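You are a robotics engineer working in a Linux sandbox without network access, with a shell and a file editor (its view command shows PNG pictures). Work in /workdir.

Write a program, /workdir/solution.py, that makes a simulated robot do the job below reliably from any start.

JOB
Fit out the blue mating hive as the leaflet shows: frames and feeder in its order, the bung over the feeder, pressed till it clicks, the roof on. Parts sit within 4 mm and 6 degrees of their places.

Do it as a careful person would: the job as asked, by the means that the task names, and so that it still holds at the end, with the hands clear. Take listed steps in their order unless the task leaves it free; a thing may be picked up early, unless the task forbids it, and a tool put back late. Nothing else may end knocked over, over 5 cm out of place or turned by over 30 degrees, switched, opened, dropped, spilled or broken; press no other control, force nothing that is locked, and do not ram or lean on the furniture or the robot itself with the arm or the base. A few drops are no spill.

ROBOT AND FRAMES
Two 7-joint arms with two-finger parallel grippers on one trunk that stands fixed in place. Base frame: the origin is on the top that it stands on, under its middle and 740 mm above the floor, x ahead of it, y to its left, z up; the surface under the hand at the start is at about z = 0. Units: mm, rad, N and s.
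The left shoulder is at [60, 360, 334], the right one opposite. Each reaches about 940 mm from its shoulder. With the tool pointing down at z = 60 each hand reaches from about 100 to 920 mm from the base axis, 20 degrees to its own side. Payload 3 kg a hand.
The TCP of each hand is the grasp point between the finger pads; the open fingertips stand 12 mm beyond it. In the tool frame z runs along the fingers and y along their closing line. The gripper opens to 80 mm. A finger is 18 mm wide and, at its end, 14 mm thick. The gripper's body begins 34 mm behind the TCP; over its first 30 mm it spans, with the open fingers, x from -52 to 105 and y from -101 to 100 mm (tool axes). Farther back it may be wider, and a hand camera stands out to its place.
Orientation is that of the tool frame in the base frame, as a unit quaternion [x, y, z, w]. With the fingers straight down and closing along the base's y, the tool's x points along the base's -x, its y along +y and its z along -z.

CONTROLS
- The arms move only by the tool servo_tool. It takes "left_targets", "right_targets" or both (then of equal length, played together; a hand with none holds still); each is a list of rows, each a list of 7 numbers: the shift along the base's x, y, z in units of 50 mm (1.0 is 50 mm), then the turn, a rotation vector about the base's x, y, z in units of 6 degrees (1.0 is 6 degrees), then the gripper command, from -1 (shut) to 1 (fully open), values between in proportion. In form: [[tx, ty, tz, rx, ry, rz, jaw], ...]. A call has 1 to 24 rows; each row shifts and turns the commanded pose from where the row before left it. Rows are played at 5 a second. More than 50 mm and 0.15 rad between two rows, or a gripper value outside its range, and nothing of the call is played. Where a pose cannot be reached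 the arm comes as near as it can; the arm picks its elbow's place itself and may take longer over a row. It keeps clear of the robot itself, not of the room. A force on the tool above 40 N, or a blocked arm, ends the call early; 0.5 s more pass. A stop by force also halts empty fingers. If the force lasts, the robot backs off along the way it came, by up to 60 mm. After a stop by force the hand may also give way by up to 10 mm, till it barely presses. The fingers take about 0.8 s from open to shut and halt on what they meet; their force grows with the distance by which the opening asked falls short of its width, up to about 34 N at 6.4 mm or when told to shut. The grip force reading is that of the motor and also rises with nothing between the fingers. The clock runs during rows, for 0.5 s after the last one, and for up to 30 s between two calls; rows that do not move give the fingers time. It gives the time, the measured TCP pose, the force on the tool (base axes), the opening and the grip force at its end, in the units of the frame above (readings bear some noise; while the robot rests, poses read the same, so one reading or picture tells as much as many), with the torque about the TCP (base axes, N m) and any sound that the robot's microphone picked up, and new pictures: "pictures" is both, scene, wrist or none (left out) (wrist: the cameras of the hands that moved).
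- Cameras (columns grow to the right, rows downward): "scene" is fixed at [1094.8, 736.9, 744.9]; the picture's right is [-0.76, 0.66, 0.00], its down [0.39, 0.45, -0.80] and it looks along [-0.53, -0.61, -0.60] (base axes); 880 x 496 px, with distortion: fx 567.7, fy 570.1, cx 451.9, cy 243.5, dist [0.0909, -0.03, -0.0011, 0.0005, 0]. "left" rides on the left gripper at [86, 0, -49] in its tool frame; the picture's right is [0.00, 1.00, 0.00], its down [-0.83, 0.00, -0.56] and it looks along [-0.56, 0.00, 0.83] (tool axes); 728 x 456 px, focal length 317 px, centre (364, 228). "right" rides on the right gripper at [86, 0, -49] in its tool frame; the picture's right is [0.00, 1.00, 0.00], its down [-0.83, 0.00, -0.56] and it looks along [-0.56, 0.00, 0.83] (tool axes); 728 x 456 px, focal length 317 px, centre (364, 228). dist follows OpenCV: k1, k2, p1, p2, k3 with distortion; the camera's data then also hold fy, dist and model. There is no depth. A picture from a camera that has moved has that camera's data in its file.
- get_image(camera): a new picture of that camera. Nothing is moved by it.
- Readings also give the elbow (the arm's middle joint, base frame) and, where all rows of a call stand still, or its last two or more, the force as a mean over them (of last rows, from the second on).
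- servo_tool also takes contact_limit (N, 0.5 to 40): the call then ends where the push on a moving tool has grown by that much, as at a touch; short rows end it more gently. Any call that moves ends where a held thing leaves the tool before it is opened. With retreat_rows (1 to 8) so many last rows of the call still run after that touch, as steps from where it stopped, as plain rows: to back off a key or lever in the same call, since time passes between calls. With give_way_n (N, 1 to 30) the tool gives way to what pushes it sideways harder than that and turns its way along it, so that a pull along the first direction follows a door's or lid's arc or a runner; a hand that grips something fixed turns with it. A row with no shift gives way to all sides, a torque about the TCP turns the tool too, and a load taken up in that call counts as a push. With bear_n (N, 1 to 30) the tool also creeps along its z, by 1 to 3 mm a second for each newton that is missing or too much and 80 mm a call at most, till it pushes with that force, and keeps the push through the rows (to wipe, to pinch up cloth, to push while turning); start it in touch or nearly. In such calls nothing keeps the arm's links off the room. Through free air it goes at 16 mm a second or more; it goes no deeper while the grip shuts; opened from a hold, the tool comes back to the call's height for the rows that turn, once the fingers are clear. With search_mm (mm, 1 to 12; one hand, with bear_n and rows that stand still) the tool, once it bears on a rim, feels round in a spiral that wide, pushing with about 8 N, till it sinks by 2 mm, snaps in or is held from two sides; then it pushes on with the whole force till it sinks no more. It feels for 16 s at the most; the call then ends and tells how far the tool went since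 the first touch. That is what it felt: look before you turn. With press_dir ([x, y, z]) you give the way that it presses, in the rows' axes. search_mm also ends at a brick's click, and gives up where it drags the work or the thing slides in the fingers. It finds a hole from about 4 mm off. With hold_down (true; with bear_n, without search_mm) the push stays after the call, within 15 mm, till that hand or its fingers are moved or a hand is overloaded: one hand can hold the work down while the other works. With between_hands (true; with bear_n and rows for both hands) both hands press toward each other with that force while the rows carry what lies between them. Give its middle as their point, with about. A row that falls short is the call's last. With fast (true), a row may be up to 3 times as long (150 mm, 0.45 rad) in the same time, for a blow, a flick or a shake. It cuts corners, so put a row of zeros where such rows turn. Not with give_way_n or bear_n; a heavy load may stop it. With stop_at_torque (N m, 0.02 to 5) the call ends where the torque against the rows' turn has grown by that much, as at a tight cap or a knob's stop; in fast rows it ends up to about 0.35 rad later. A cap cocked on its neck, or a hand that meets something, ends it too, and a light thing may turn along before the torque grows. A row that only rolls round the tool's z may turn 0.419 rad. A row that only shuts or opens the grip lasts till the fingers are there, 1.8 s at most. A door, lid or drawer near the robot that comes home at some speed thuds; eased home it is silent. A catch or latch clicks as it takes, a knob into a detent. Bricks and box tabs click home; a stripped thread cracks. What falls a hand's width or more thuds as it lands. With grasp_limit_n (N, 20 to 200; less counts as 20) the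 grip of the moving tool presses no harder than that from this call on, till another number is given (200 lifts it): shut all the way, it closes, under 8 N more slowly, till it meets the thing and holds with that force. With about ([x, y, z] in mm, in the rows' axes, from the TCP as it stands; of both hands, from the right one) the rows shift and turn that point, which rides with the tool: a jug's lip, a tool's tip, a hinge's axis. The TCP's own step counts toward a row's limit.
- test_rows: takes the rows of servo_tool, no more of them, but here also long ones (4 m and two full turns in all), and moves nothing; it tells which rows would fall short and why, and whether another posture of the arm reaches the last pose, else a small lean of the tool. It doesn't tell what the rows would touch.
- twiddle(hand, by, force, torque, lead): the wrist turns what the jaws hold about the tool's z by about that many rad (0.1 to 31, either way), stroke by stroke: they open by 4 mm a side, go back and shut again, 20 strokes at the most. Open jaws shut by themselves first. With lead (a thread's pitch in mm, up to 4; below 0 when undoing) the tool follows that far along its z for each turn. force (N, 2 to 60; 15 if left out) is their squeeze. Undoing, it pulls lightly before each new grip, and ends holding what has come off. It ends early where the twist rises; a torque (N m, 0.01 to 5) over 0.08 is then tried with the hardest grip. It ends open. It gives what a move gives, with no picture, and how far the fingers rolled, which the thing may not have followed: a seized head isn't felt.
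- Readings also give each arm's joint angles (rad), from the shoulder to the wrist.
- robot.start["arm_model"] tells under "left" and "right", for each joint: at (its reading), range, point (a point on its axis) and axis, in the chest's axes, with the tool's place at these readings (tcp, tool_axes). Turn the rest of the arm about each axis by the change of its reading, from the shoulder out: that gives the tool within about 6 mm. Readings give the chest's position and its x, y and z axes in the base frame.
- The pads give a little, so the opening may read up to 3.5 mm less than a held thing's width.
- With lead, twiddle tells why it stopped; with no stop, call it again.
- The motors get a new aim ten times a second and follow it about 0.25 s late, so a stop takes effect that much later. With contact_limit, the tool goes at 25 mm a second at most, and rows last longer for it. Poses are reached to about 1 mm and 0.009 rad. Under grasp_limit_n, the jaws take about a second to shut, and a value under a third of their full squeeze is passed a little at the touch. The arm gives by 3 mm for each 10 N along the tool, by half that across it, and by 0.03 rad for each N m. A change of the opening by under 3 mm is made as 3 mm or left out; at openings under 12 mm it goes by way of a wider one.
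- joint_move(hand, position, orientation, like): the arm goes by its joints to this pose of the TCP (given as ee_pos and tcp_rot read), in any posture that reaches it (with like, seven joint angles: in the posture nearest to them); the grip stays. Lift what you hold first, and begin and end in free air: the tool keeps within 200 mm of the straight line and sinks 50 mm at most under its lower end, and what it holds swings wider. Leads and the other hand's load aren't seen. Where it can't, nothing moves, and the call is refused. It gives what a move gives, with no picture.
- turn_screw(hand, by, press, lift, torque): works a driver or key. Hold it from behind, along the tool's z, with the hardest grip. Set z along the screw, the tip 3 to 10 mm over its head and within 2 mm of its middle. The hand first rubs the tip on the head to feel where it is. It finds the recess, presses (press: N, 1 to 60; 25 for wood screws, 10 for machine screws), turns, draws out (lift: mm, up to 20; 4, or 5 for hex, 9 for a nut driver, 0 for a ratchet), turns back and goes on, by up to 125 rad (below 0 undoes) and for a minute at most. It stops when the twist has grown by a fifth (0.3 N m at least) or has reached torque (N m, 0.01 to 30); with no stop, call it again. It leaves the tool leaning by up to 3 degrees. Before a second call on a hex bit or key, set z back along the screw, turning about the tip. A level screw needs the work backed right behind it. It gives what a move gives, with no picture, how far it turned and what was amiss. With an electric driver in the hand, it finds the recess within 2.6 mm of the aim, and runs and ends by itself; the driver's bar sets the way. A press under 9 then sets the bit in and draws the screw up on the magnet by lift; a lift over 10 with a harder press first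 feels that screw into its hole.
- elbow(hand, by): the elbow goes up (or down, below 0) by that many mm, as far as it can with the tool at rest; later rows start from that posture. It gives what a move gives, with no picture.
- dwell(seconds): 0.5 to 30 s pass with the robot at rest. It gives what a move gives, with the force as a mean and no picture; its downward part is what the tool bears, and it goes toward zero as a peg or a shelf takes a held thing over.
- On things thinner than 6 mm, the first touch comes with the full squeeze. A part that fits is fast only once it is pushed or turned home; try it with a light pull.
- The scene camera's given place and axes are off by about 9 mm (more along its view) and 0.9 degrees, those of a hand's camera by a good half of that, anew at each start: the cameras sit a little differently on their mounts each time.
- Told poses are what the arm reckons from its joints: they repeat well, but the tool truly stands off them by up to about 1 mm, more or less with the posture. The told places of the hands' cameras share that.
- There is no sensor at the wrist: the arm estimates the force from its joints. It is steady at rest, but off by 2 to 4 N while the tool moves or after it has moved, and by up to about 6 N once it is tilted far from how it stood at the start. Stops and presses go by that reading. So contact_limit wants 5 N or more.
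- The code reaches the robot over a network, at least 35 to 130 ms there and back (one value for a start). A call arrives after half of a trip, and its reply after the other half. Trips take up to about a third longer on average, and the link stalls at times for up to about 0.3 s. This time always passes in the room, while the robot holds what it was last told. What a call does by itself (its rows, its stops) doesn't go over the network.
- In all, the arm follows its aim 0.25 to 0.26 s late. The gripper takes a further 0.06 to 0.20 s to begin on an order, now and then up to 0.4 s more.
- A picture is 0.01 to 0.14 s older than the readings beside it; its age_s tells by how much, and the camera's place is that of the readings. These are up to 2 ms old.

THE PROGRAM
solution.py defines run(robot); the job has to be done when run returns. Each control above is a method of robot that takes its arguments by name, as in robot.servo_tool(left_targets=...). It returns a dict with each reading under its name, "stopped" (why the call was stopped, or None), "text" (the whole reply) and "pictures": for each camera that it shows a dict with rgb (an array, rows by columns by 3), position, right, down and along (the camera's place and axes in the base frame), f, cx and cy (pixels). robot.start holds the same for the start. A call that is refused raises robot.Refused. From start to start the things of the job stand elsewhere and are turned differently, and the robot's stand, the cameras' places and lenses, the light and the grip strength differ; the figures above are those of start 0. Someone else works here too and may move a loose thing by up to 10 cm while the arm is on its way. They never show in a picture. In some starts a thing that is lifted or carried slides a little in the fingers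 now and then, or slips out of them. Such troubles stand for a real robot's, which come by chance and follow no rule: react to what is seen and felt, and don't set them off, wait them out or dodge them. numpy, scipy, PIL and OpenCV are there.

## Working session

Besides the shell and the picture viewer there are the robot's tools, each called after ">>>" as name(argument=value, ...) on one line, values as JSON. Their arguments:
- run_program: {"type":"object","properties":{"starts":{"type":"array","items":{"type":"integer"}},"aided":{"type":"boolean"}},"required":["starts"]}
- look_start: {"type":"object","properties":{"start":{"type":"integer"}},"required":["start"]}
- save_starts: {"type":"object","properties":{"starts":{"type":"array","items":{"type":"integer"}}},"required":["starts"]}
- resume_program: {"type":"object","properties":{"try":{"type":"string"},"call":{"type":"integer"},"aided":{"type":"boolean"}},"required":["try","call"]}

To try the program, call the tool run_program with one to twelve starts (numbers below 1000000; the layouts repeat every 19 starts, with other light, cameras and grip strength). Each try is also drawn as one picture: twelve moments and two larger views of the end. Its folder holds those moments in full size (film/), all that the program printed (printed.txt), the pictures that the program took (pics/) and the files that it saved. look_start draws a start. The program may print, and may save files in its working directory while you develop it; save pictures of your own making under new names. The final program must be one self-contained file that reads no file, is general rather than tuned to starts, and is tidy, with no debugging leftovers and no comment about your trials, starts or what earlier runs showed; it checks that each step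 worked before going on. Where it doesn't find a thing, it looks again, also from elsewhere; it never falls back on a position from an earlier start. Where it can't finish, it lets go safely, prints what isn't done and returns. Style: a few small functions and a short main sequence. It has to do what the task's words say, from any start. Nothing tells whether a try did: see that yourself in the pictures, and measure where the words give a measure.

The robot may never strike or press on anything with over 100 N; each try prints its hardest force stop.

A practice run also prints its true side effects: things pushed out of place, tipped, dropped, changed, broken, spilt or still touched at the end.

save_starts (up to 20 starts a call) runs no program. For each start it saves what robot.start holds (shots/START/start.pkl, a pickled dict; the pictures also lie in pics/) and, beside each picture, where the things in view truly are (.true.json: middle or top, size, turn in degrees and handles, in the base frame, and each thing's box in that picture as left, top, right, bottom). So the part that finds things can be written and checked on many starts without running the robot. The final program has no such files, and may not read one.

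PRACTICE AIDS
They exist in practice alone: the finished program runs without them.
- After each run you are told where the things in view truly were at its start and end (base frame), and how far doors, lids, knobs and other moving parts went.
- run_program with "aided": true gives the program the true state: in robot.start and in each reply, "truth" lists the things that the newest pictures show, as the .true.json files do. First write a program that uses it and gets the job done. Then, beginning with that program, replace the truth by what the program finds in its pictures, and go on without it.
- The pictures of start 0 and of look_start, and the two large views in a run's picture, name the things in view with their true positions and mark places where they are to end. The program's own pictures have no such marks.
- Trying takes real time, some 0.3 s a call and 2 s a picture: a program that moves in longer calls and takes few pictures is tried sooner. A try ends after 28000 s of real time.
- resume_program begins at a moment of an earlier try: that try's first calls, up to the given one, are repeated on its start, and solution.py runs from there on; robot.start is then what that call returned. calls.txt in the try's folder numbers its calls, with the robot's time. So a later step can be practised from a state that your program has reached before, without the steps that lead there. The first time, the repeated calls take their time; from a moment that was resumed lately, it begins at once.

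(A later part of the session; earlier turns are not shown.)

```bash
cd /workdir; cat src/s1_geom.py src/s2_parts.py
```

```text
"""Fits out the mating hive: floor slide, entrance block, frames, crown board, queen cage, bung, roof.

Things are found by fitting models of their edges to the hand cameras' pictures. A held part is lined
up with its place in one picture that shows both. Poses are 4 x 4 matrices; units are mm and degrees.
"""
from bisect import bisect
from contextlib import suppress
from dataclasses import dataclass
from functools import cache
from itertools import chain, pairwise, product

import cv2
import numpy as np
from scipy.spatial import ConvexHull
from scipy.spatial.transform import Rotation

inv = np.linalg.inv
norm = np.linalg.norm


class Setback(Exception):
    """A step did not work."""


# ---------------------------------------------------------------- poses

def pose(x=0., y=0., z=0., yaw=0., pitch=0., roll=0.):
    T = np.eye(4)
    T[:3, :3] = Rotation.from_euler('ZYX', [yaw, pitch, roll], degrees=True).as_matrix()
    T[:3, 3] = x, y, z
    return T


def twist(step):
    """The pose for a shift and a rotation vector."""
    T = np.eye(4)
    T[:3, :3] = cv2.Rodrigues(np.radians(step[3:]))[0]
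    T[:3, 3] = step[:3]
    return T


def step_between(A, B):
    """The shift and the rotation vector, in the base's axes, that lead from pose A to pose B."""
    turn = Rotation.from_matrix(B[:3, :3] @ A[:3, :3].T)
    return np.r_[B[:3, 3] - A[:3, 3], turn.as_rotvec(degrees=True)]


def close(A, B, distance, angle):
    step = step_between(A, B)
    return norm(step[:3]) <= distance and norm(step[3:]) <= angle


def apply(T, points):
    return np.asarray(points, float) @ T[:3, :3].T + T[:3, 3]


def heading(T):
    return np.degrees(np.arctan2(T[1, 0], T[0, 0]))


def wrap(angle):
    return (angle + 180) % 360 - 180


def raised(T, height):
    return pose(z=height) @ T


DOWN = pose(pitch=180)


def tool(x, y, z, yaw=0., lean=0., roll=0.):
    """A tool pose. At yaw 0 the camera is on the robot's side; a lean above 0 lifts the camera."""
    return pose(x, y, z, yaw, lean, roll) @ DOWN


def tool_angles(T):
    return Rotation.from_matrix((T @ DOWN)[:3, :3]).as_euler('ZYX', degrees=True)


# ---------------------------------------------------------------- shapes

XY, XZ, YZ = (0, 1, 2), (0, 2, 1), (1, 2, 0)


def prism(outline, low, high, axes=XY):
    corners = np.zeros((2, len(outline), 3))
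    corners[:, :, axes[:2]] = outline
    corners[:, :, axes[2]] = [[low], [high]]
    return corners


def rectangle(x0, x1, y0, y1):
    return [(x0, y0), (x1, y0), (x1, y1), (x0, y1)]


def circle(x, radius):
    return [(x + radius * np.cos(a), radius * np.sin(a)) for a in np.arange(24) * np.pi / 12]


def tongue(half, length, cut_x, cut_y):
    """Outline of a plate whose leading corners are cut off."""
    right = [(half, 0), (half, length - cut_y), (half - cut_x, length)]
    return right + [(-x, y) for x, y in right[::-1]]


def box(x0, x1, y0, y1, z0, z1):
    return prism(rectangle(x0, x1, y0, y1), z0, z1)


def loop(outline, level, axes=XY):
    ring = prism(outline, level, level, axes)[0]
    return list(zip(ring, np.roll(ring, -1, 0)))


class Shape:
    """Convex solids, whose edges count where they form the outline, and lines that count on a face.

    Cores are solids that have no edges to look for.
    """

    def __init__(self, solids, lines=(), colour=None, spacing=4., cores=()):
        self.colour = colour
        bodies = [s.reshape(-1, 3) for s in [*solids, *cores]]
        self.corners = np.concatenate(bodies)
        self.middle = (self.corners.min(0) + self.corners.max(0)) / 2
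        self.radius = norm(self.corners[:, :2], axis=1).max()
        self.planes = [np.unique(ConvexHull(b).equations.round(6), axis=0) for b in bodies]
        edges = [(a, b, True) for a, b in lines]
        for low, high in solids:
            for starts, ends in ((low, np.roll(low, -1, 0)), (high, np.roll(high, -1, 0)), (low, high)):
                edges += [(a, b, False) for a, b in zip(starts, ends)]
        samples = []
        for a, b, marked in edges:
            a, way = np.array(a, float), np.subtract(b, a)
            count = max(1, int(norm(way) / spacing))
            samples += [(a + way * (k + .5) / count, way / norm(way), marked) for k in range(count)]
        self.points, self.tangents, self.marked = map(np.array, zip(*samples))

    def entry(self, T, eye, targets):
        """How far along each ray from eye (0) to its target (1) the shape begins; inf for a miss."""
        back = inv(T)
        eye = apply(back, eye)
        rays = apply(back, targets) - eye
        first = np.full(len(rays), np.inf)
        for planes in self.planes:
            slope = planes[:, :3] @ rays.T + 1e-12
            cross = -(planes[:, :3] @ eye + planes[:, 3])[:, None] / slope
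            enter = np.where(slope < 0, cross, 0).max(0)
            leave = np.where(slope > 0, cross, np.inf).min(0)
            first = np.minimum(first, np.where(enter < leave, enter, np.inf))
        return first

    def tops(self, points):
        """The height of the shape over these points; -inf beside it."""
        return 1e6 * (1 - self.entry(np.eye(4), [0, 0, 1e6], points * [1, 1, 0]))

    def gap(self, T, points):
        """The least distance, up to 30, of the points from the shape and from the room beneath it."""
        local = apply(inv(T), points)
        near = (local < self.corners.max(0) + 30).all(1) & (local[:, :2] > self.corners.min(0)[:2] - 30).all(1)
        sides = [p[p[:, 2] > -.5] for p in self.planes]
        return min((p[:, :3] @ local[near].T + p[:, 3:]).max(0).min(initial=30) for p in sides)


def hive_shape():
    walls = [box(-134, 134, -78, -69.3, 12, 157), box(-134, 134, 69.3, 78, 12, 157),
             box(-134, -124.8, -78, 78, 12, 157), box(124.8, 134, -78, 78, 12, 157)]
    lining = [box(-134, 134, -78, -58, 12, 138), box(-134, 134, 58, 78, 12, 138), box(-134, 134, -78, 78, 12, 20),
              box(-134, -118, -78, 78, 12, 150), box(118, 134, -78, 78, 12, 150)]
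    rim = loop(rectangle(-134, 134, -78, 78), 157) + loop(rectangle(-124.8, 124.8, -69.3, 69.3), 157)
    notches = [((x + side, 58 * end, 149.5), (x + side, 67.5 * end, 149.5))
               for x, side, end in product(range(-90, 91, 36), (-9.5, 9.5), (-1, 1))]
    landing = rectangle(28.4, 112, -95.5, -78)
    front = (loop(rectangle(-76.2, 76.2, 20.2, 29.5), -78, XZ) + loop(rectangle(34.6, 105.8, 44, 61.6), -78, XZ)[1:]
             + loop(landing, 38) + loop(landing, 44))
    return Shape(walls + [prism(landing, 38, 44)], rim + notches + front, 'blue', 4, lining)


def frame_shape(colour, thickness):
    return Shape([box(-9, 9, -67, 67, -10, 0)], loop(rectangle(-9, 9, -67, 67), 0)[1::2], colour, 3,
                 [box(-thickness / 2, thickness / 2, -53, 53, -94, -10)])


def crown_shape():
    lines = (loop(rectangle(-42.8, -29.2, -17.2, 17.2), 8) + loop(circle(90, 12.7), 8)
             + loop(rectangle(11.3, 25.8, -34, 34), 28) + loop(rectangle(-124, 124, -68.5, 68.5), 8))
    return Shape([box(-124, 124, -68.5, 68.5, 0, 8), box(11.3, 25.8, -34, 34, 8, 28)], lines, 'wood')


def roof_shape():
    gable = [(-92, 22), (92, 22), (92, 24), (0, 57), (-92, 24)]
    lines = (loop(rectangle(-60, 60, -7.7, 7.7), 78) + [((-146, 0, 57), (146, 0, 57))]
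             + loop(gable, -146, YZ)[2:4] + loop(gable, 146, YZ)[2:4] + loop(rectangle(-146, 146, -92, 92), 24)[::2])
    return Shape([prism(gable, -146, 146, YZ), box(-60, 60, -7.7, 7.7, 54, 78), box(-140, 140, -86, 86, 0, 22)],
                 lines, 'metal')


SLIDE = Shape([prism(tongue(75.5, 130, 3.4, 8), 0, 7.2), box(-40, 40, -5, 0, 0, 13), box(-6, 6, -46, -5, 0, 21.5)],
              colour='white', spacing=3)
BLOCK = Shape([prism(tongue(35, 19, 2.6, 3), 9.5, 13), prism(tongue(35, 16.6, 2.6, 1), 9.5, 16),
               box(-35, 10, 0, 18.5, 0, 9.5), box(26, 35, 0, 18.5, 0, 9.5), box(-38.8, 38.8, -4, 0, 9.5, 20),
               box(-6, 6, -28.8, -4, 0, 17.8)], colour='red', spacing=2)
CAGE = Shape([box(-6.5, 6.5, -17, 17, 0, 52.5), box(-11, 11, -22, 22, 52.5, 55.4), box(-6.2, 6.2, -16, 16, 55.4, 72)],
             colour='orange', spacing=2)
BUNG = Shape([prism(circle(0, 17), 8, 21)], colour='brown', spacing=2, cores=[prism(circle(0, 12.5), 0, 22)])
STAND = Shape([box(5, 75, -24, 24, 18, 66), box(-80, 80, -28, 28, 10, 18)],
              loop(rectangle(5, 75, -24, 24), 66) + loop(rectangle(-80, 80, -28, 28), 18), 'wood', 3)
RACK_BAY = Shape([box(-24, 24, -73, -54, -116, -6), box(-24, 24, 54, 73, -116, -6)])

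FINGER = Shape([box(-11, 11, -2, 17, -14, 14), prism([(3, -14), (17, -14), (33, -45), (3, -45)], -13, 13, YZ)])
HAND = Shape([box(-23, 23, -101, 101, -105, -34), box(-8, 8, -101, 101, -105, -34), box(-52, 32, -18, 18, -80, -42),
              box(70, 105, -15, 15, -85, -48), box(30, 70, -15, 15, -85, -60), box(-55, 55, -55, 55, -230, -105)],
             spacing=9)
WRIST = Shape([prism(circle(88, 55), -110, 110, XZ)], spacing=30)
FINGERTIP = Shape([box(-9, 9, 0, 14, -3, 12), box(-12, 12, 0, 29, -34, -22)], spacing=6)


# ---------------------------------------------------------------- things

@dataclass(eq=False)
class Thing:
    """Something on the table. Its pose T follows its parent, which is an arm, another thing or none."""
    name: str
    shape: Shape
    floor: float            # the height of its origin when it stands on its mat
    turn: int               # the turn after which it looks the same
    local = None
    parent = None

    @property
    def T(self):
        return self.local if self.parent is None else self.parent.T @ self.local

    def put(self, T, parent=None):
        self.parent, self.local = parent, T if parent is None else inv(parent.T) @ T

    def flat(self):
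        return pose(*self.T[:2, 3], self.floor, heading(self.T))


@dataclass(eq=False)
class Part(Thing):
    """A thing that is taken by a handle and fitted into its host."""
    tips: tuple             # where the fingertips go
    width: float            # of the handle
    opening: float          # of the fingers on their way to the handle
    host: Thing = None
    seat: np.ndarray = None
    depth: float = 0        # how far it goes into the host
    stops: tuple = ()       # two distances from the seat at which it is lined up
    way: tuple = (0, 0, 1)  # the way out of the host
    yaws: tuple = (90, -90)
    lean: float = None      # the only lean at which a hand can bring it to its seat
    short: float = 0        # the last of its way, which the fingertips push
    droop: float = 0        # how far it may swing down about its handle
    peg: bool = False       # it goes into a hole that can be felt for
    cants: tuple = (0,)     # sideways tilts of the hand that it follows when it is gripped
    home: np.ndarray = None

    def hold(self, yaw, lean):
        """The pose of the tool on the handle, in the part's axes."""
        length = 12 * np.cos(np.radians(lean)) + 9 * abs(np.sin(np.radians(lean)))
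        return raised(tool(*self.tips, yaw, lean), length)

    def holds(self):
        return list(product(self.yaws, (0, 15, -15, 28)))

    def seats(self):
        return [self.seat @ pose(yaw=yaw) for yaw in range(0, 360, max(self.turn, 60))]

    def outside(self, seat, distance):
        """Its pose at a distance before a seat."""
        return self.host.T @ pose(*np.multiply(self.way, distance)) @ seat

    def distance(self, seat):
        """How far it still has to go into its host."""
        return (apply(inv(self.host.T), self.T[:3, 3]) - seat[:3, 3]) @ self.way


class Kit:
    """The hive and its parts, as the leaflet shows them."""

    def __init__(self):
        hive = self.hive = Part('hive body', hive_shape(), 0, 180, (0, 68, 116), 20, 50, yaws=(0, 180))
        self.slide = Part('floor slide', SLIDE, 10, 360, (0, -35, 2.5), 12, 32, hive, pose(0, -78, 21.3),
                          130, (162, 139), (0, -1, 0), lean=-20, short=13, droop=30)
        self.block = Part('entrance block', BLOCK, 10, 360, (0, -21, 2.5), 12, 32, hive, pose(70.2, -78, 44.8),
                          19, (48, 27), (0, -1, 0), lean=-28, short=13, droop=30)
        self.frames = [Part('frame feeder' if colour == 'green' else f'{colour} frame',
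                            frame_shape(colour, 24 if colour == 'green' else 16), 116, 180, (0, 0, -8), 18, 27,
                            hive, pose(36 * k - 90, 0, 150), 8, (125, 24), cants=(0, 5, -5, 9, -9, 12, -12))
                       for k, colour in enumerate(('yellow', 'brown', 'brown', 'yellow', 'yellow', 'green'))]
        self.crown = Part('crown board', crown_shape(), 10, 360, (18.5, 0, 11), 14.5, 36, hive, pose(z=150),
                          7, (100, 18))
        self.cage = Part('queen cage', CAGE, 11, 180, (0, 0, 58), 12.4, 32, self.crown, pose(-36, 0, -44.5),
                         52.5, (90, 62), peg=True)
        self.bung = Part('bung', BUNG, 21, 1, (0, 0, 10.5), 34, 52, self.crown, pose(90), 8, (50, 20),
                         yaws=range(0, 360, 30), peg=True)
        self.roof = Part('roof', roof_shape(), 11, 180, (0, 0, 60), 15.5, 36, hive, pose(z=147), 12, (60, 25),
                         yaws=(0, 180))
        self.parts = [self.slide, self.block, *self.frames, self.crown, self.cage, self.bung, self.roof]
        self.stand = Thing('stand', STAND, 0, 360)
        self.things = [hive, *self.parts, self.stand]

    def placed(self, *but):
        """Shape and pose of all things whose place is known."""
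        return [(t.shape, t.T) for t in self.things if t.local is not None and t not in but]

    def room(self, points, *but):
        """How far the points keep from all things."""
        return min([30] + [shape.gap(T, points) for shape, T in self.placed(*but)])
```

```bash
cd /workdir; cat src/s3_see.py; cat dev/hook.py dev/build.py dev/ed.py
```

```text
# ---------------------------------------------------------------- seeing

# The ranges of log(red / green), log(blue / green) and log(green).
COLOURS = {'blue': [(-.7, .08), (-.22, .7), (2, 6)], 'white': [(-.04, .2), (-.32, .05), (4.9, 6)],
           'red': [(.72, 2), (-.5, 0), (2, 6)], 'orange': [(.56, 1.5), (-2, -.55), (3, 6)],
           'yellow': [(0, .28), (-1.6, -.55), (4.6, 6)], 'green': [(-1.5, -.25), (-1.6, -.35), (2, 6)],
           'brown': [(.28, .65), (-.54, -.05), (2, 4.5)], 'wood': [(.28, .62), (-1, -.48), (3.5, 6)],
           'metal': [(-.1, .27), (-.44, .1), (2, 6)]}


def likeness(rgb, colour):
    """0 to 1 for each pixel: how well it suits the named colour."""
    r, g, b = np.moveaxis(np.log(rgb + 6), -1, 0)
    fits = [np.clip(1 + np.minimum(value - low, high - value) / fade, 0, 1)
            for value, (low, high), fade in zip((r - g, b - g, g), COLOURS[colour], (.08, .12, .3))]
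    return fits[0] * fits[1] * fits[2]


class View:
    """One picture of a hand camera, with the poses of the tool and of the camera (eye)."""

    def __init__(self, picture, tool_pose, mount, opening, slack=(.5, .15)):
        self.rgb, self.slack = picture['rgb'].astype(np.float32), slack
        self.focus, self.centre = picture['f'], np.array([picture['cx'], picture['cy']]) - .5
        self.tool, self.eye = tool_pose, tool_pose @ mount
        self.fingers = [(FINGER, tool_pose @ pose(yaw=turn) @ pose(y=opening / 2)) for turn in (0, 180)]

    def project(self, points, eye):
        local = apply(inv(eye), points)
        return local[..., :2] / np.maximum(local[..., 2:], 1) * self.focus + self.centre

    def inside(self, pixels):
        return ((pixels > 4) & (pixels < np.array(self.rgb.shape[1::-1]) - 5)).all(-1)

    def sample(self, pixels):
        pixels = pixels.astype(np.float32)
        return cv2.remap(self.rgb, pixels[..., 0], pixels[..., 1], cv2.INTER_LINEAR, None, cv2.BORDER_REPLICATE)

    def shows(self, points, eye, blockers):
        """Which of the points are in the picture and hidden by nothing."""
        shown = self.inside(self.project(points, eye)) & ((points - eye[:3, 3]) @ eye[:3, 2] > 20)
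        limit = 1 - .8 / norm(points - eye[:3, 3], axis=1)
        for shape, T in [*blockers, *self.fingers]:
            shown[shown] = shape.entry(T, eye[:3, 3], points[shown]) > limit[shown]
        return shown


def visible_edges(view, eye, shape, T, blockers):
    """The shape's edge points that this view should show: index, pixel, outward normal, on the outline."""
    points = apply(T, shape.points)
    index = np.flatnonzero(view.shows(points, eye, [(shape, T), *blockers]))
    points = points[index]
    pixels = view.project(points, eye)
    along = view.project(points + shape.tangents[index] @ T[:3, :3].T, eye) - pixels
    grain = norm(points - eye[:3, 3], axis=1) / view.focus
    normals = along @ [[0, 1], [-1, 0]] / (norm(along, axis=1, keepdims=True) + 1e-9)
    aside = normals @ eye[:3, :2].T * .7 * grain[:, None]
    before, behind = [np.isfinite(shape.entry(T, eye[:3, 3], points + s * aside)) for s in (1, -1)]
    normals[before] *= -1
    outline = before != behind
    use = np.where(shape.marked[index], before & behind, outline) & (norm(along, axis=1) * grain > .25)
    return index[use], pixels[use], normals[use], outline[use]


def match_edges(view, eye, shape, T, blockers, reach):
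    """Pairs model edge points with picture edges up to reach pixels off; also counts those looked for."""
    index, pixels, normals, outline = visible_edges(view, eye, shape, T, blockers)
    if not len(index):
        return index, pixels, normals, 0
    offsets = np.arange(-2 * reach - 8, 2 * reach + 9) / 2
    across = pixels[:, None] + offsets[:, None] * normals[:, None]
    along = (normals @ [[0, 1], [-1, 0]])[:, None]
    profile = sum(view.sample(across + s * along) for s in (-1.5, 0, 1.5)) / 3
    change = norm(profile[:, 4:] - profile[:, :-4], axis=2)
    before, step, after = change[:, 3:-5], change[:, 4:-4], change[:, 5:-3]
    contrast = step / (norm(profile[:, 6:-6], axis=2) + 60)
    suits = likeness(profile, shape.colour)
    border = np.where(outline[:, None], suits[:, 1:-11] * (1 - suits[:, 11:-1]), 0)
    score = np.sqrt(contrast) * (.25 + border) * np.exp(-(offsets[6:-6] / reach) ** 2)
    score *= (step >= before) & (step > after) & (contrast > .035)
    pick = np.arange(len(index)), score.argmax(1)
    bend = np.minimum(before[pick] - 2 * step[pick] + after[pick], -1e-6)
    shift = offsets[6:-6][pick[1]] + .25 * (before[pick] - after[pick]) / bend
    found = score[pick] > 0
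    return index[found], (pixels + shift[:, None] * normals)[found], normals[found], len(index)


def solve(residuals, sigma, start, softness):
    """Robust least squares for parameters that have a zero-mean prior of the given spread."""
    x = start.copy()
    r = residuals(x)
    J = np.array([(residuals(x + 1e-3 * e) - r) / 1e-3 for e in np.eye(len(x))]).T
    for _ in range(5):
        weighted = J.T / (1 + (r / softness) ** 2) ** 2 / (2 * softness) ** 2
        x -= np.linalg.solve(weighted @ J + np.diag(sigma ** -2.), weighted @ r + x / sigma ** 2)
        r = residuals(x)
    return x


@dataclass
class Guess:
    """A shape near the pose T, uncertain by sigma along and about the axes of a pivot."""
    shape: Shape
    T: np.ndarray
    sigma: tuple
    pivot: np.ndarray = None
    found: int = 0
    sought: int = 0

    def moved(self, step):
        pivot = self.T if self.pivot is None else self.pivot
        return pivot @ twist(step) @ inv(pivot) @ self.T

    @property
    def support(self):
        return self.found / (self.sought + 5)


def fit(views, guesses, blockers=(), reaches=(8, 5, 3, 2)):
    """Moves the guesses onto the pictures' edges; returns how the camera moved within its slack."""
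    spreads = [np.repeat(views[0].slack, 3)] + [np.repeat((.3, .06), 3) / (1 if len(views) > 1 else 100)] * len(views)
    sigma = np.concatenate(spreads + [g.sigma for g in guesses])
    x = np.zeros(len(sigma))

    def unpack(x):
        shared, *steps = x.reshape(-1, 6)
        return ([v.eye @ twist(shared) @ twist(s) for v, s in zip(views, steps)],
                [g.moved(s) for g, s in zip(guesses, steps[len(views):])])

    def errors(x):
        eyes, poses = unpack(x)
        return [((views[i].project(apply(poses[j], guesses[j].shape.points[index]), eyes[i]) - pixels) * normals).sum(1)
                for (i, j), (index, pixels, normals, _) in matches.items()]

    for reach in reaches:
        eyes, poses = unpack(x)
        placed = [(g.shape, T) for g, T in zip(guesses, poses)]
        matches = {(i, j): match_edges(views[i], eyes[i], *placed[j], [*placed[:j], *placed[j + 1:], *blockers], reach)
                   for i, j in product(range(len(views)), range(len(guesses)))}
        x = solve(lambda x: np.concatenate(errors(x)), sigma, x, reach / 2.5)
    for ((_, j), match), error in zip(matches.items(), errors(x)):
        guesses[j].found += (abs(error) < 1).sum()
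        guesses[j].sought += match[3]
    for guess, T in zip(guesses, unpack(x)[1]):
        guess.T = T
    return twist(x[:6])


@cache
def top_probes(shape):
    """Points on the shape's upper edges with their directions, and points on its upper faces."""
    on_top = (abs(shape.tops(shape.points * .998) - shape.points[:, 2]) < 1) | shape.marked
    edges = np.flatnonzero(on_top & (shape.points[:, 2] > shape.tops(shape.points * 1.002) - 1)
                           & (abs(shape.tangents[:, 2]) < .5))
    edges = edges[::max(1, len(edges) // 70)]
    faces = np.random.default_rng(0).uniform(shape.corners.min(0), shape.corners.max(0), (600, 3))
    faces[:, 2] = shape.tops(faces)
    faces = faces[np.isfinite(faces[:, 2])][:40]
    return shape.points[edges], np.arctan2(shape.tangents[edges, 1], shape.tangents[edges, 0]), faces


def rectified(view, xs, ys, z, colour):
    """Maps of a level plane: how well each cell suits an edge in 12 directions, and the colour."""
    pixels = view.project(np.stack(np.broadcast_arrays(xs[:, None], ys, z), -1), view.eye)
    flat = view.sample(pixels)
    dx, dy = np.gradient(np.log(flat + 25), axis=(0, 1))
    xx, xy, yy = [(a * b).sum(2) for a, b in ((dx, dx), (dx, dy), (dy, dy))]
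    shown = view.inside(pixels)
    even, odd = [cv2.blur(m * shown / (xx + yy + .02), (2, 2)) for m in (yy - xx, -2 * xy)]
    maps = [even * np.cos(a) + odd * np.sin(a) for a in np.arange(12) * np.pi / 6]
    return np.float32(maps + [likeness(flat, colour) * shown])


def search(view, shape, z, area, turn, count):
    """The likeliest poses of an upright shape at height z in an area; it repeats after the given turn."""
    cell = 1.6 + shape.radius / 80
    pad = int(shape.radius / cell) + 2
    xs, ys = [np.arange(low - pad * cell, high + pad * cell, cell) for low, high in area]
    edges, directions, faces = top_probes(shape)
    probes = np.vstack([edges, faces])
    levels, layers = np.unique(((probes[:, 2] - probes[:, 2].max()) / 6).round(), return_inverse=True)
    maps = [rectified(view, xs, ys, z + probes[layers == k, 2].mean(), shape.colour) for k in range(len(levels))]
    rows, columns = len(xs) - 2 * pad, len(ys) - 2 * pad
    best, best_yaw = np.zeros((2, rows, columns), np.float32)
    for yaw in np.arange(0, turn, np.degrees(1.6 * cell / shape.radius)):
        cells = (apply(pose(yaw=yaw), probes)[:, :2] / cell).round().astype(int) + pad
        kinds = np.r_[((np.degrees(directions) + yaw) / 15).round().astype(int) % 12, [12] * len(faces)]
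        sums = np.zeros((2, rows, columns), np.float32)
        for layer, kind, (i, j) in zip(layers, kinds, cells):
            sums[kind // 12] += maps[layer][kind, i:i + rows, j:j + columns]
        score = sums[0] * abs(sums[0]) * (sums[1] + 10)
        best_yaw[score > best] = yaw
        best = np.maximum(best, score)
    peaks = np.argwhere((best == cv2.dilate(best, np.ones((7, 7)))) & (best > .25 * best.max()))
    peaks = peaks[np.argsort(-best[tuple(peaks.T)])[:count]]
    return [pose(xs[i + pad], ys[j + pad], z, best_yaw[i, j]) for i, j in peaks]


def tint(view, shape, T, blockers):
    """How well the upper faces of a shape at T have its colour, as far as they are seen."""
    points = apply(T, top_probes(shape)[2])
    points = points[view.shows(points, view.eye, [(shape, T), *blockers])]
    if not len(points):
        return 0.
    return likeness(view.sample(view.project(points, view.eye)[None]), shape.colour).mean()


def covered_table(views, blockers, area):
    """The points of the table in an area that no view shows as bare wood, as far as they are seen."""
    cells = np.mgrid[slice(*area[0], 3), slice(*area[1], 3), :1][..., 0].transpose(1, 2, 0).astype(float)
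    seen, bare = np.zeros((2, *cells.shape[:2]), bool)
    for view in views:
        shown = view.shows(cells.reshape(-1, 3), view.eye, blockers).reshape(seen.shape)
        red, _, blue = np.moveaxis(np.log(view.sample(view.project(cells, view.eye)) + 6), -1, 0)
        seen |= shown
        bare |= shown & (red - blue > .7 * np.percentile((red - blue)[shown], 75)) if shown.any() else False
    return cells[cv2.morphologyEx(np.uint8(seen & ~bare), cv2.MORPH_OPEN, np.ones((5, 5))) > 0]


# ================================================================ DEV ONLY
import pickle, sys, time, zlib, traceback, base64
np.set_printoptions(suppress=True, linewidth=200, precision=1, floatmode='fixed')
DEV = dict(ONLY={}, STATE=None, TRIES=2)
#DEVCONFIG
TR = open('trace.txt', 'w', buffering=1)
def tr(*a): print(*a, file=TR)
def P6(T): return np.r_[T[:3, 3], Rotation.from_matrix(T[:3, :3]).as_euler('ZYX', degrees=True)]
class Recorder:
    def __init__(s, robot):
        s.robot, s.start, s.Refused, s.n, s.t, s.truth = robot, robot.start, robot.Refused, 0, 0, None
        s.f = open('log.pkl', 'wb'); s.dump('start', {}, robot.start)
    def dump(s, name, args, r):
        q = dict(r); q['pictures'] = {c: {**p, 'rgb': zlib.crc32(np.ascontiguousarray(p['rgb']).tobytes())} for c, p in (r.get('pictures') or {}).items()}
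        pickle.dump((name, args, q), s.f); s.f.flush()
    def __getattr__(s, name):
        def call(**args):
            r = getattr(s.robot, name)(**args); s.n += 1; s.dump(name, args, r)
            st = '>'.join(f.name for f in traceback.extract_stack()[:-1] if f.name not in ('run', 'attempt', 'install', 'play', 'follow', '<module>', 'look', 'main', 'dev_run') and f.filename == run.__code__.co_filename)
            if name == 'get_image':
                tr(f'#{s.n} {st} PIC {args["camera"]}'); s.truth = r.get('truth')
            else:
                s.t = r['time_s']; hs = [h for h in ('left', 'right') if args.get(h + '_targets') or args.get('hand') == h] or ['left']
                for h in hs:
                    T = pose(*r[h + '_ee_pos']); T[:3, :3] = Rotation.from_quat(r[h + '_tcp_rot']).as_matrix()
                    o = {k: v for k, v in args.items() if not k.endswith('_targets') and v}
                    extra = {k: v for k, v in r.items() if not k.startswith(('stops so', 'stopped in', 'left', 'right', 'chest', 'pictures', 'text', 'time_s', 'truth', 'taken')) and v is not None}
                    tr(f'#{s.n} t{s.t:.0f} {st} {h[0]}{len(args.get(h + "_targets", []))}', o or '', np.r_[T[:3, 3], tool_angles(T)], 'F', np.array(r[h + '_force']), 'w', r[h + '_gripper_width'], extra or '')
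            return r
        return call
_fit = fit
def fit(views, guesses, *a, **k):
    before = [g.T for g in guesses]; out = _fit(views, guesses, *a, **k); who = sys._getframe(1).f_code.co_name
    if who not in ('rate', 'trial', 'measure'):
        for g, B in zip(guesses, before): tr(f'    {who} {g.shape.colour} {g.found}/{g.sought}', P6(g.T), 'moved', step_between(np.eye(4), inv(B) @ g.T))
        if len(guesses) == 2: tr('    rel', P6(inv(guesses[1].T) @ guesses[0].T))
    return out
_put = Thing.put
def put(s, T, parent=None):
    who = sys._getframe(1).f_code.co_name; _put(s, T, parent)
    L = sys._getframe(1).f_locals
    if who in ('find', 'take', 'refresh', 'calibrate') and parent is None: tr(f'    put {who} {s.name}', P6(T), 'mark %.2f' % L.get('mark', L.get('support', 0)))
Thing.put = put
_attempt = attempt
def state(bench):
    k = bench.kit; idx = lambda p: None if p is None else p.name if isinstance(p, Arm) else k.things.index(p)
    return dict(arms=[(a.mount, a.jaw) for a in bench.arms], things=[(t.local, idx(t.parent)) for t in k.things], homes=[getattr(t, 'home', None) for t in k.things])
def restore(bench, S):
    k = bench.kit
    for a, (m, j) in zip(bench.arms, S['arms']): a.mount, a.jaw, a.slack = m, j, (.5, .15)
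    while len(k.things) < len(S['things']): k.things.append(Thing('rack', RACK_BAY, 0, 180))
    for t, (l, p) in zip(k.things, S['things']): t.local, t.parent = l, None if p is None else k.things[p]
    for t, h in zip(k.things, S['homes']): t.home = h
    for t in k.things:
        if t.parent is not None: t.floor = t.host.floor + t.seat[2, 3]
def attempt(bench, part):
    R = bench.arms[0].robot; i = bench.kit.parts.index(part)
    only = DEV['ONLY'].get(round(R.start['left_ee_pos'][1]), DEV['ONLY'].get(0))
    if only is not None and i not in only: return
    pickle.dump(state(bench), open(f'state_{i}_{R.n}.pkl', 'wb')); tr(f'=== {i} {part.name} from call {R.n}')
    try: _attempt(bench, part)
    finally: print(f'{i}@{R.t:.0f}', end=' ')
_insert, _line_up = insert, line_up
def insert(kit, arm, part, seat):
    global line_up
    rng = np.random.default_rng(1); R = arm.robot
    def line_up(kit, arm, part):
        ok = _line_up(kit, arm, part); e = rng.normal(0, 1, 3) * DEV['ERR']; count[0] += 1
        if ok: part.host.put(part.host.T @ pose(e[0], e[1], 0, .4 * e[2]), part.host.parent); tr('    ERR', e)
        return ok
    for k in range(DEV.get('REPEAT', 0)):
        count = [0]
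        try: _insert(kit, arm, part, seat); print(f'{count[0] - 1}({part.distance(seat):.1f})', end=' ')
        except Setback: print('X', end=' '); continue
        arm.move(raised(arm.T, part.stops[0] - part.distance(seat)), 15)
    line_up = _line_up; _insert(kit, arm, part, seat)
_run = run
def run(robot):
    global survey
    if DEV['STATE']:
        S = pickle.loads(base64.b64decode(DEV['STATE'])); survey = lambda bench: restore(bench, S)
        robot.start['pictures'] = {h: dict(position=[0, 0, 0], right=[1, 0, 0], down=[0, 1, 0], along=[0, 0, 1], rgb=np.zeros(1)) for h in ('left', 'right')}
    _run(Recorder(robot))
# python3 dev/build.py [final | only=<layout>:<i,j,..>;... | state=<file>]
import sys,glob,base64,pickle
src=''.join(open(f).read() for f in sorted(glob.glob('/workdir/src/s[1-9]*.py')))
if 'final' not in sys.argv:
    cfg=''
    for a in sys.argv[1:]:
        k,v=a.split('=',1)
        if k=='only':
            for item in v.split(';'):
                l,ids=item.split(':'); key=0 if l=='*' else round(pickle.load(open(f'/workdir/shots/{l}/start.pkl','rb'))['left_ee_pos'][1])
                cfg+=f"DEV['ONLY'][{key}]={[int(i) for i in ids.split(',') if i]}\n"
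        if k=='repeat': cfg+=f"DEV['REPEAT'],DEV['ERR']={v}\n"
        if k=='state': cfg+=f"DEV['STATE']={base64.b64encode(open(v,'rb').read())!r}\n"
    src+=open('/workdir/dev/hook.py').read().replace('#DEVCONFIG\n',cfg)
open('/workdir/solution.py','w').write(src); compile(src,'s','exec'); print(len(src.splitlines()),'lines')
class Ed:
    def __init__(s,p): s.p='/workdir/'+p; s.s=open(s.p).read()
    def rep(s,a,b):
        assert s.s.count(a)==1,(s.s.count(a),a); s.s=s.s.replace(a,b); return s.save()
    def between(s,a,b,new):
        i=s.s.index(a); j=s.s.index(b,i) if b else len(s.s); s.s=s.s[:i]+new+s.s[j:]; return s.save()
    def save(s): open(s.p,'w').write(s.s); return s
G,P,S,A,J=[Ed('src/'+f) for f in ('s1_geom.py','s2_parts.py','s3_see.py','s4_arm.py','s5_job.py')]
```

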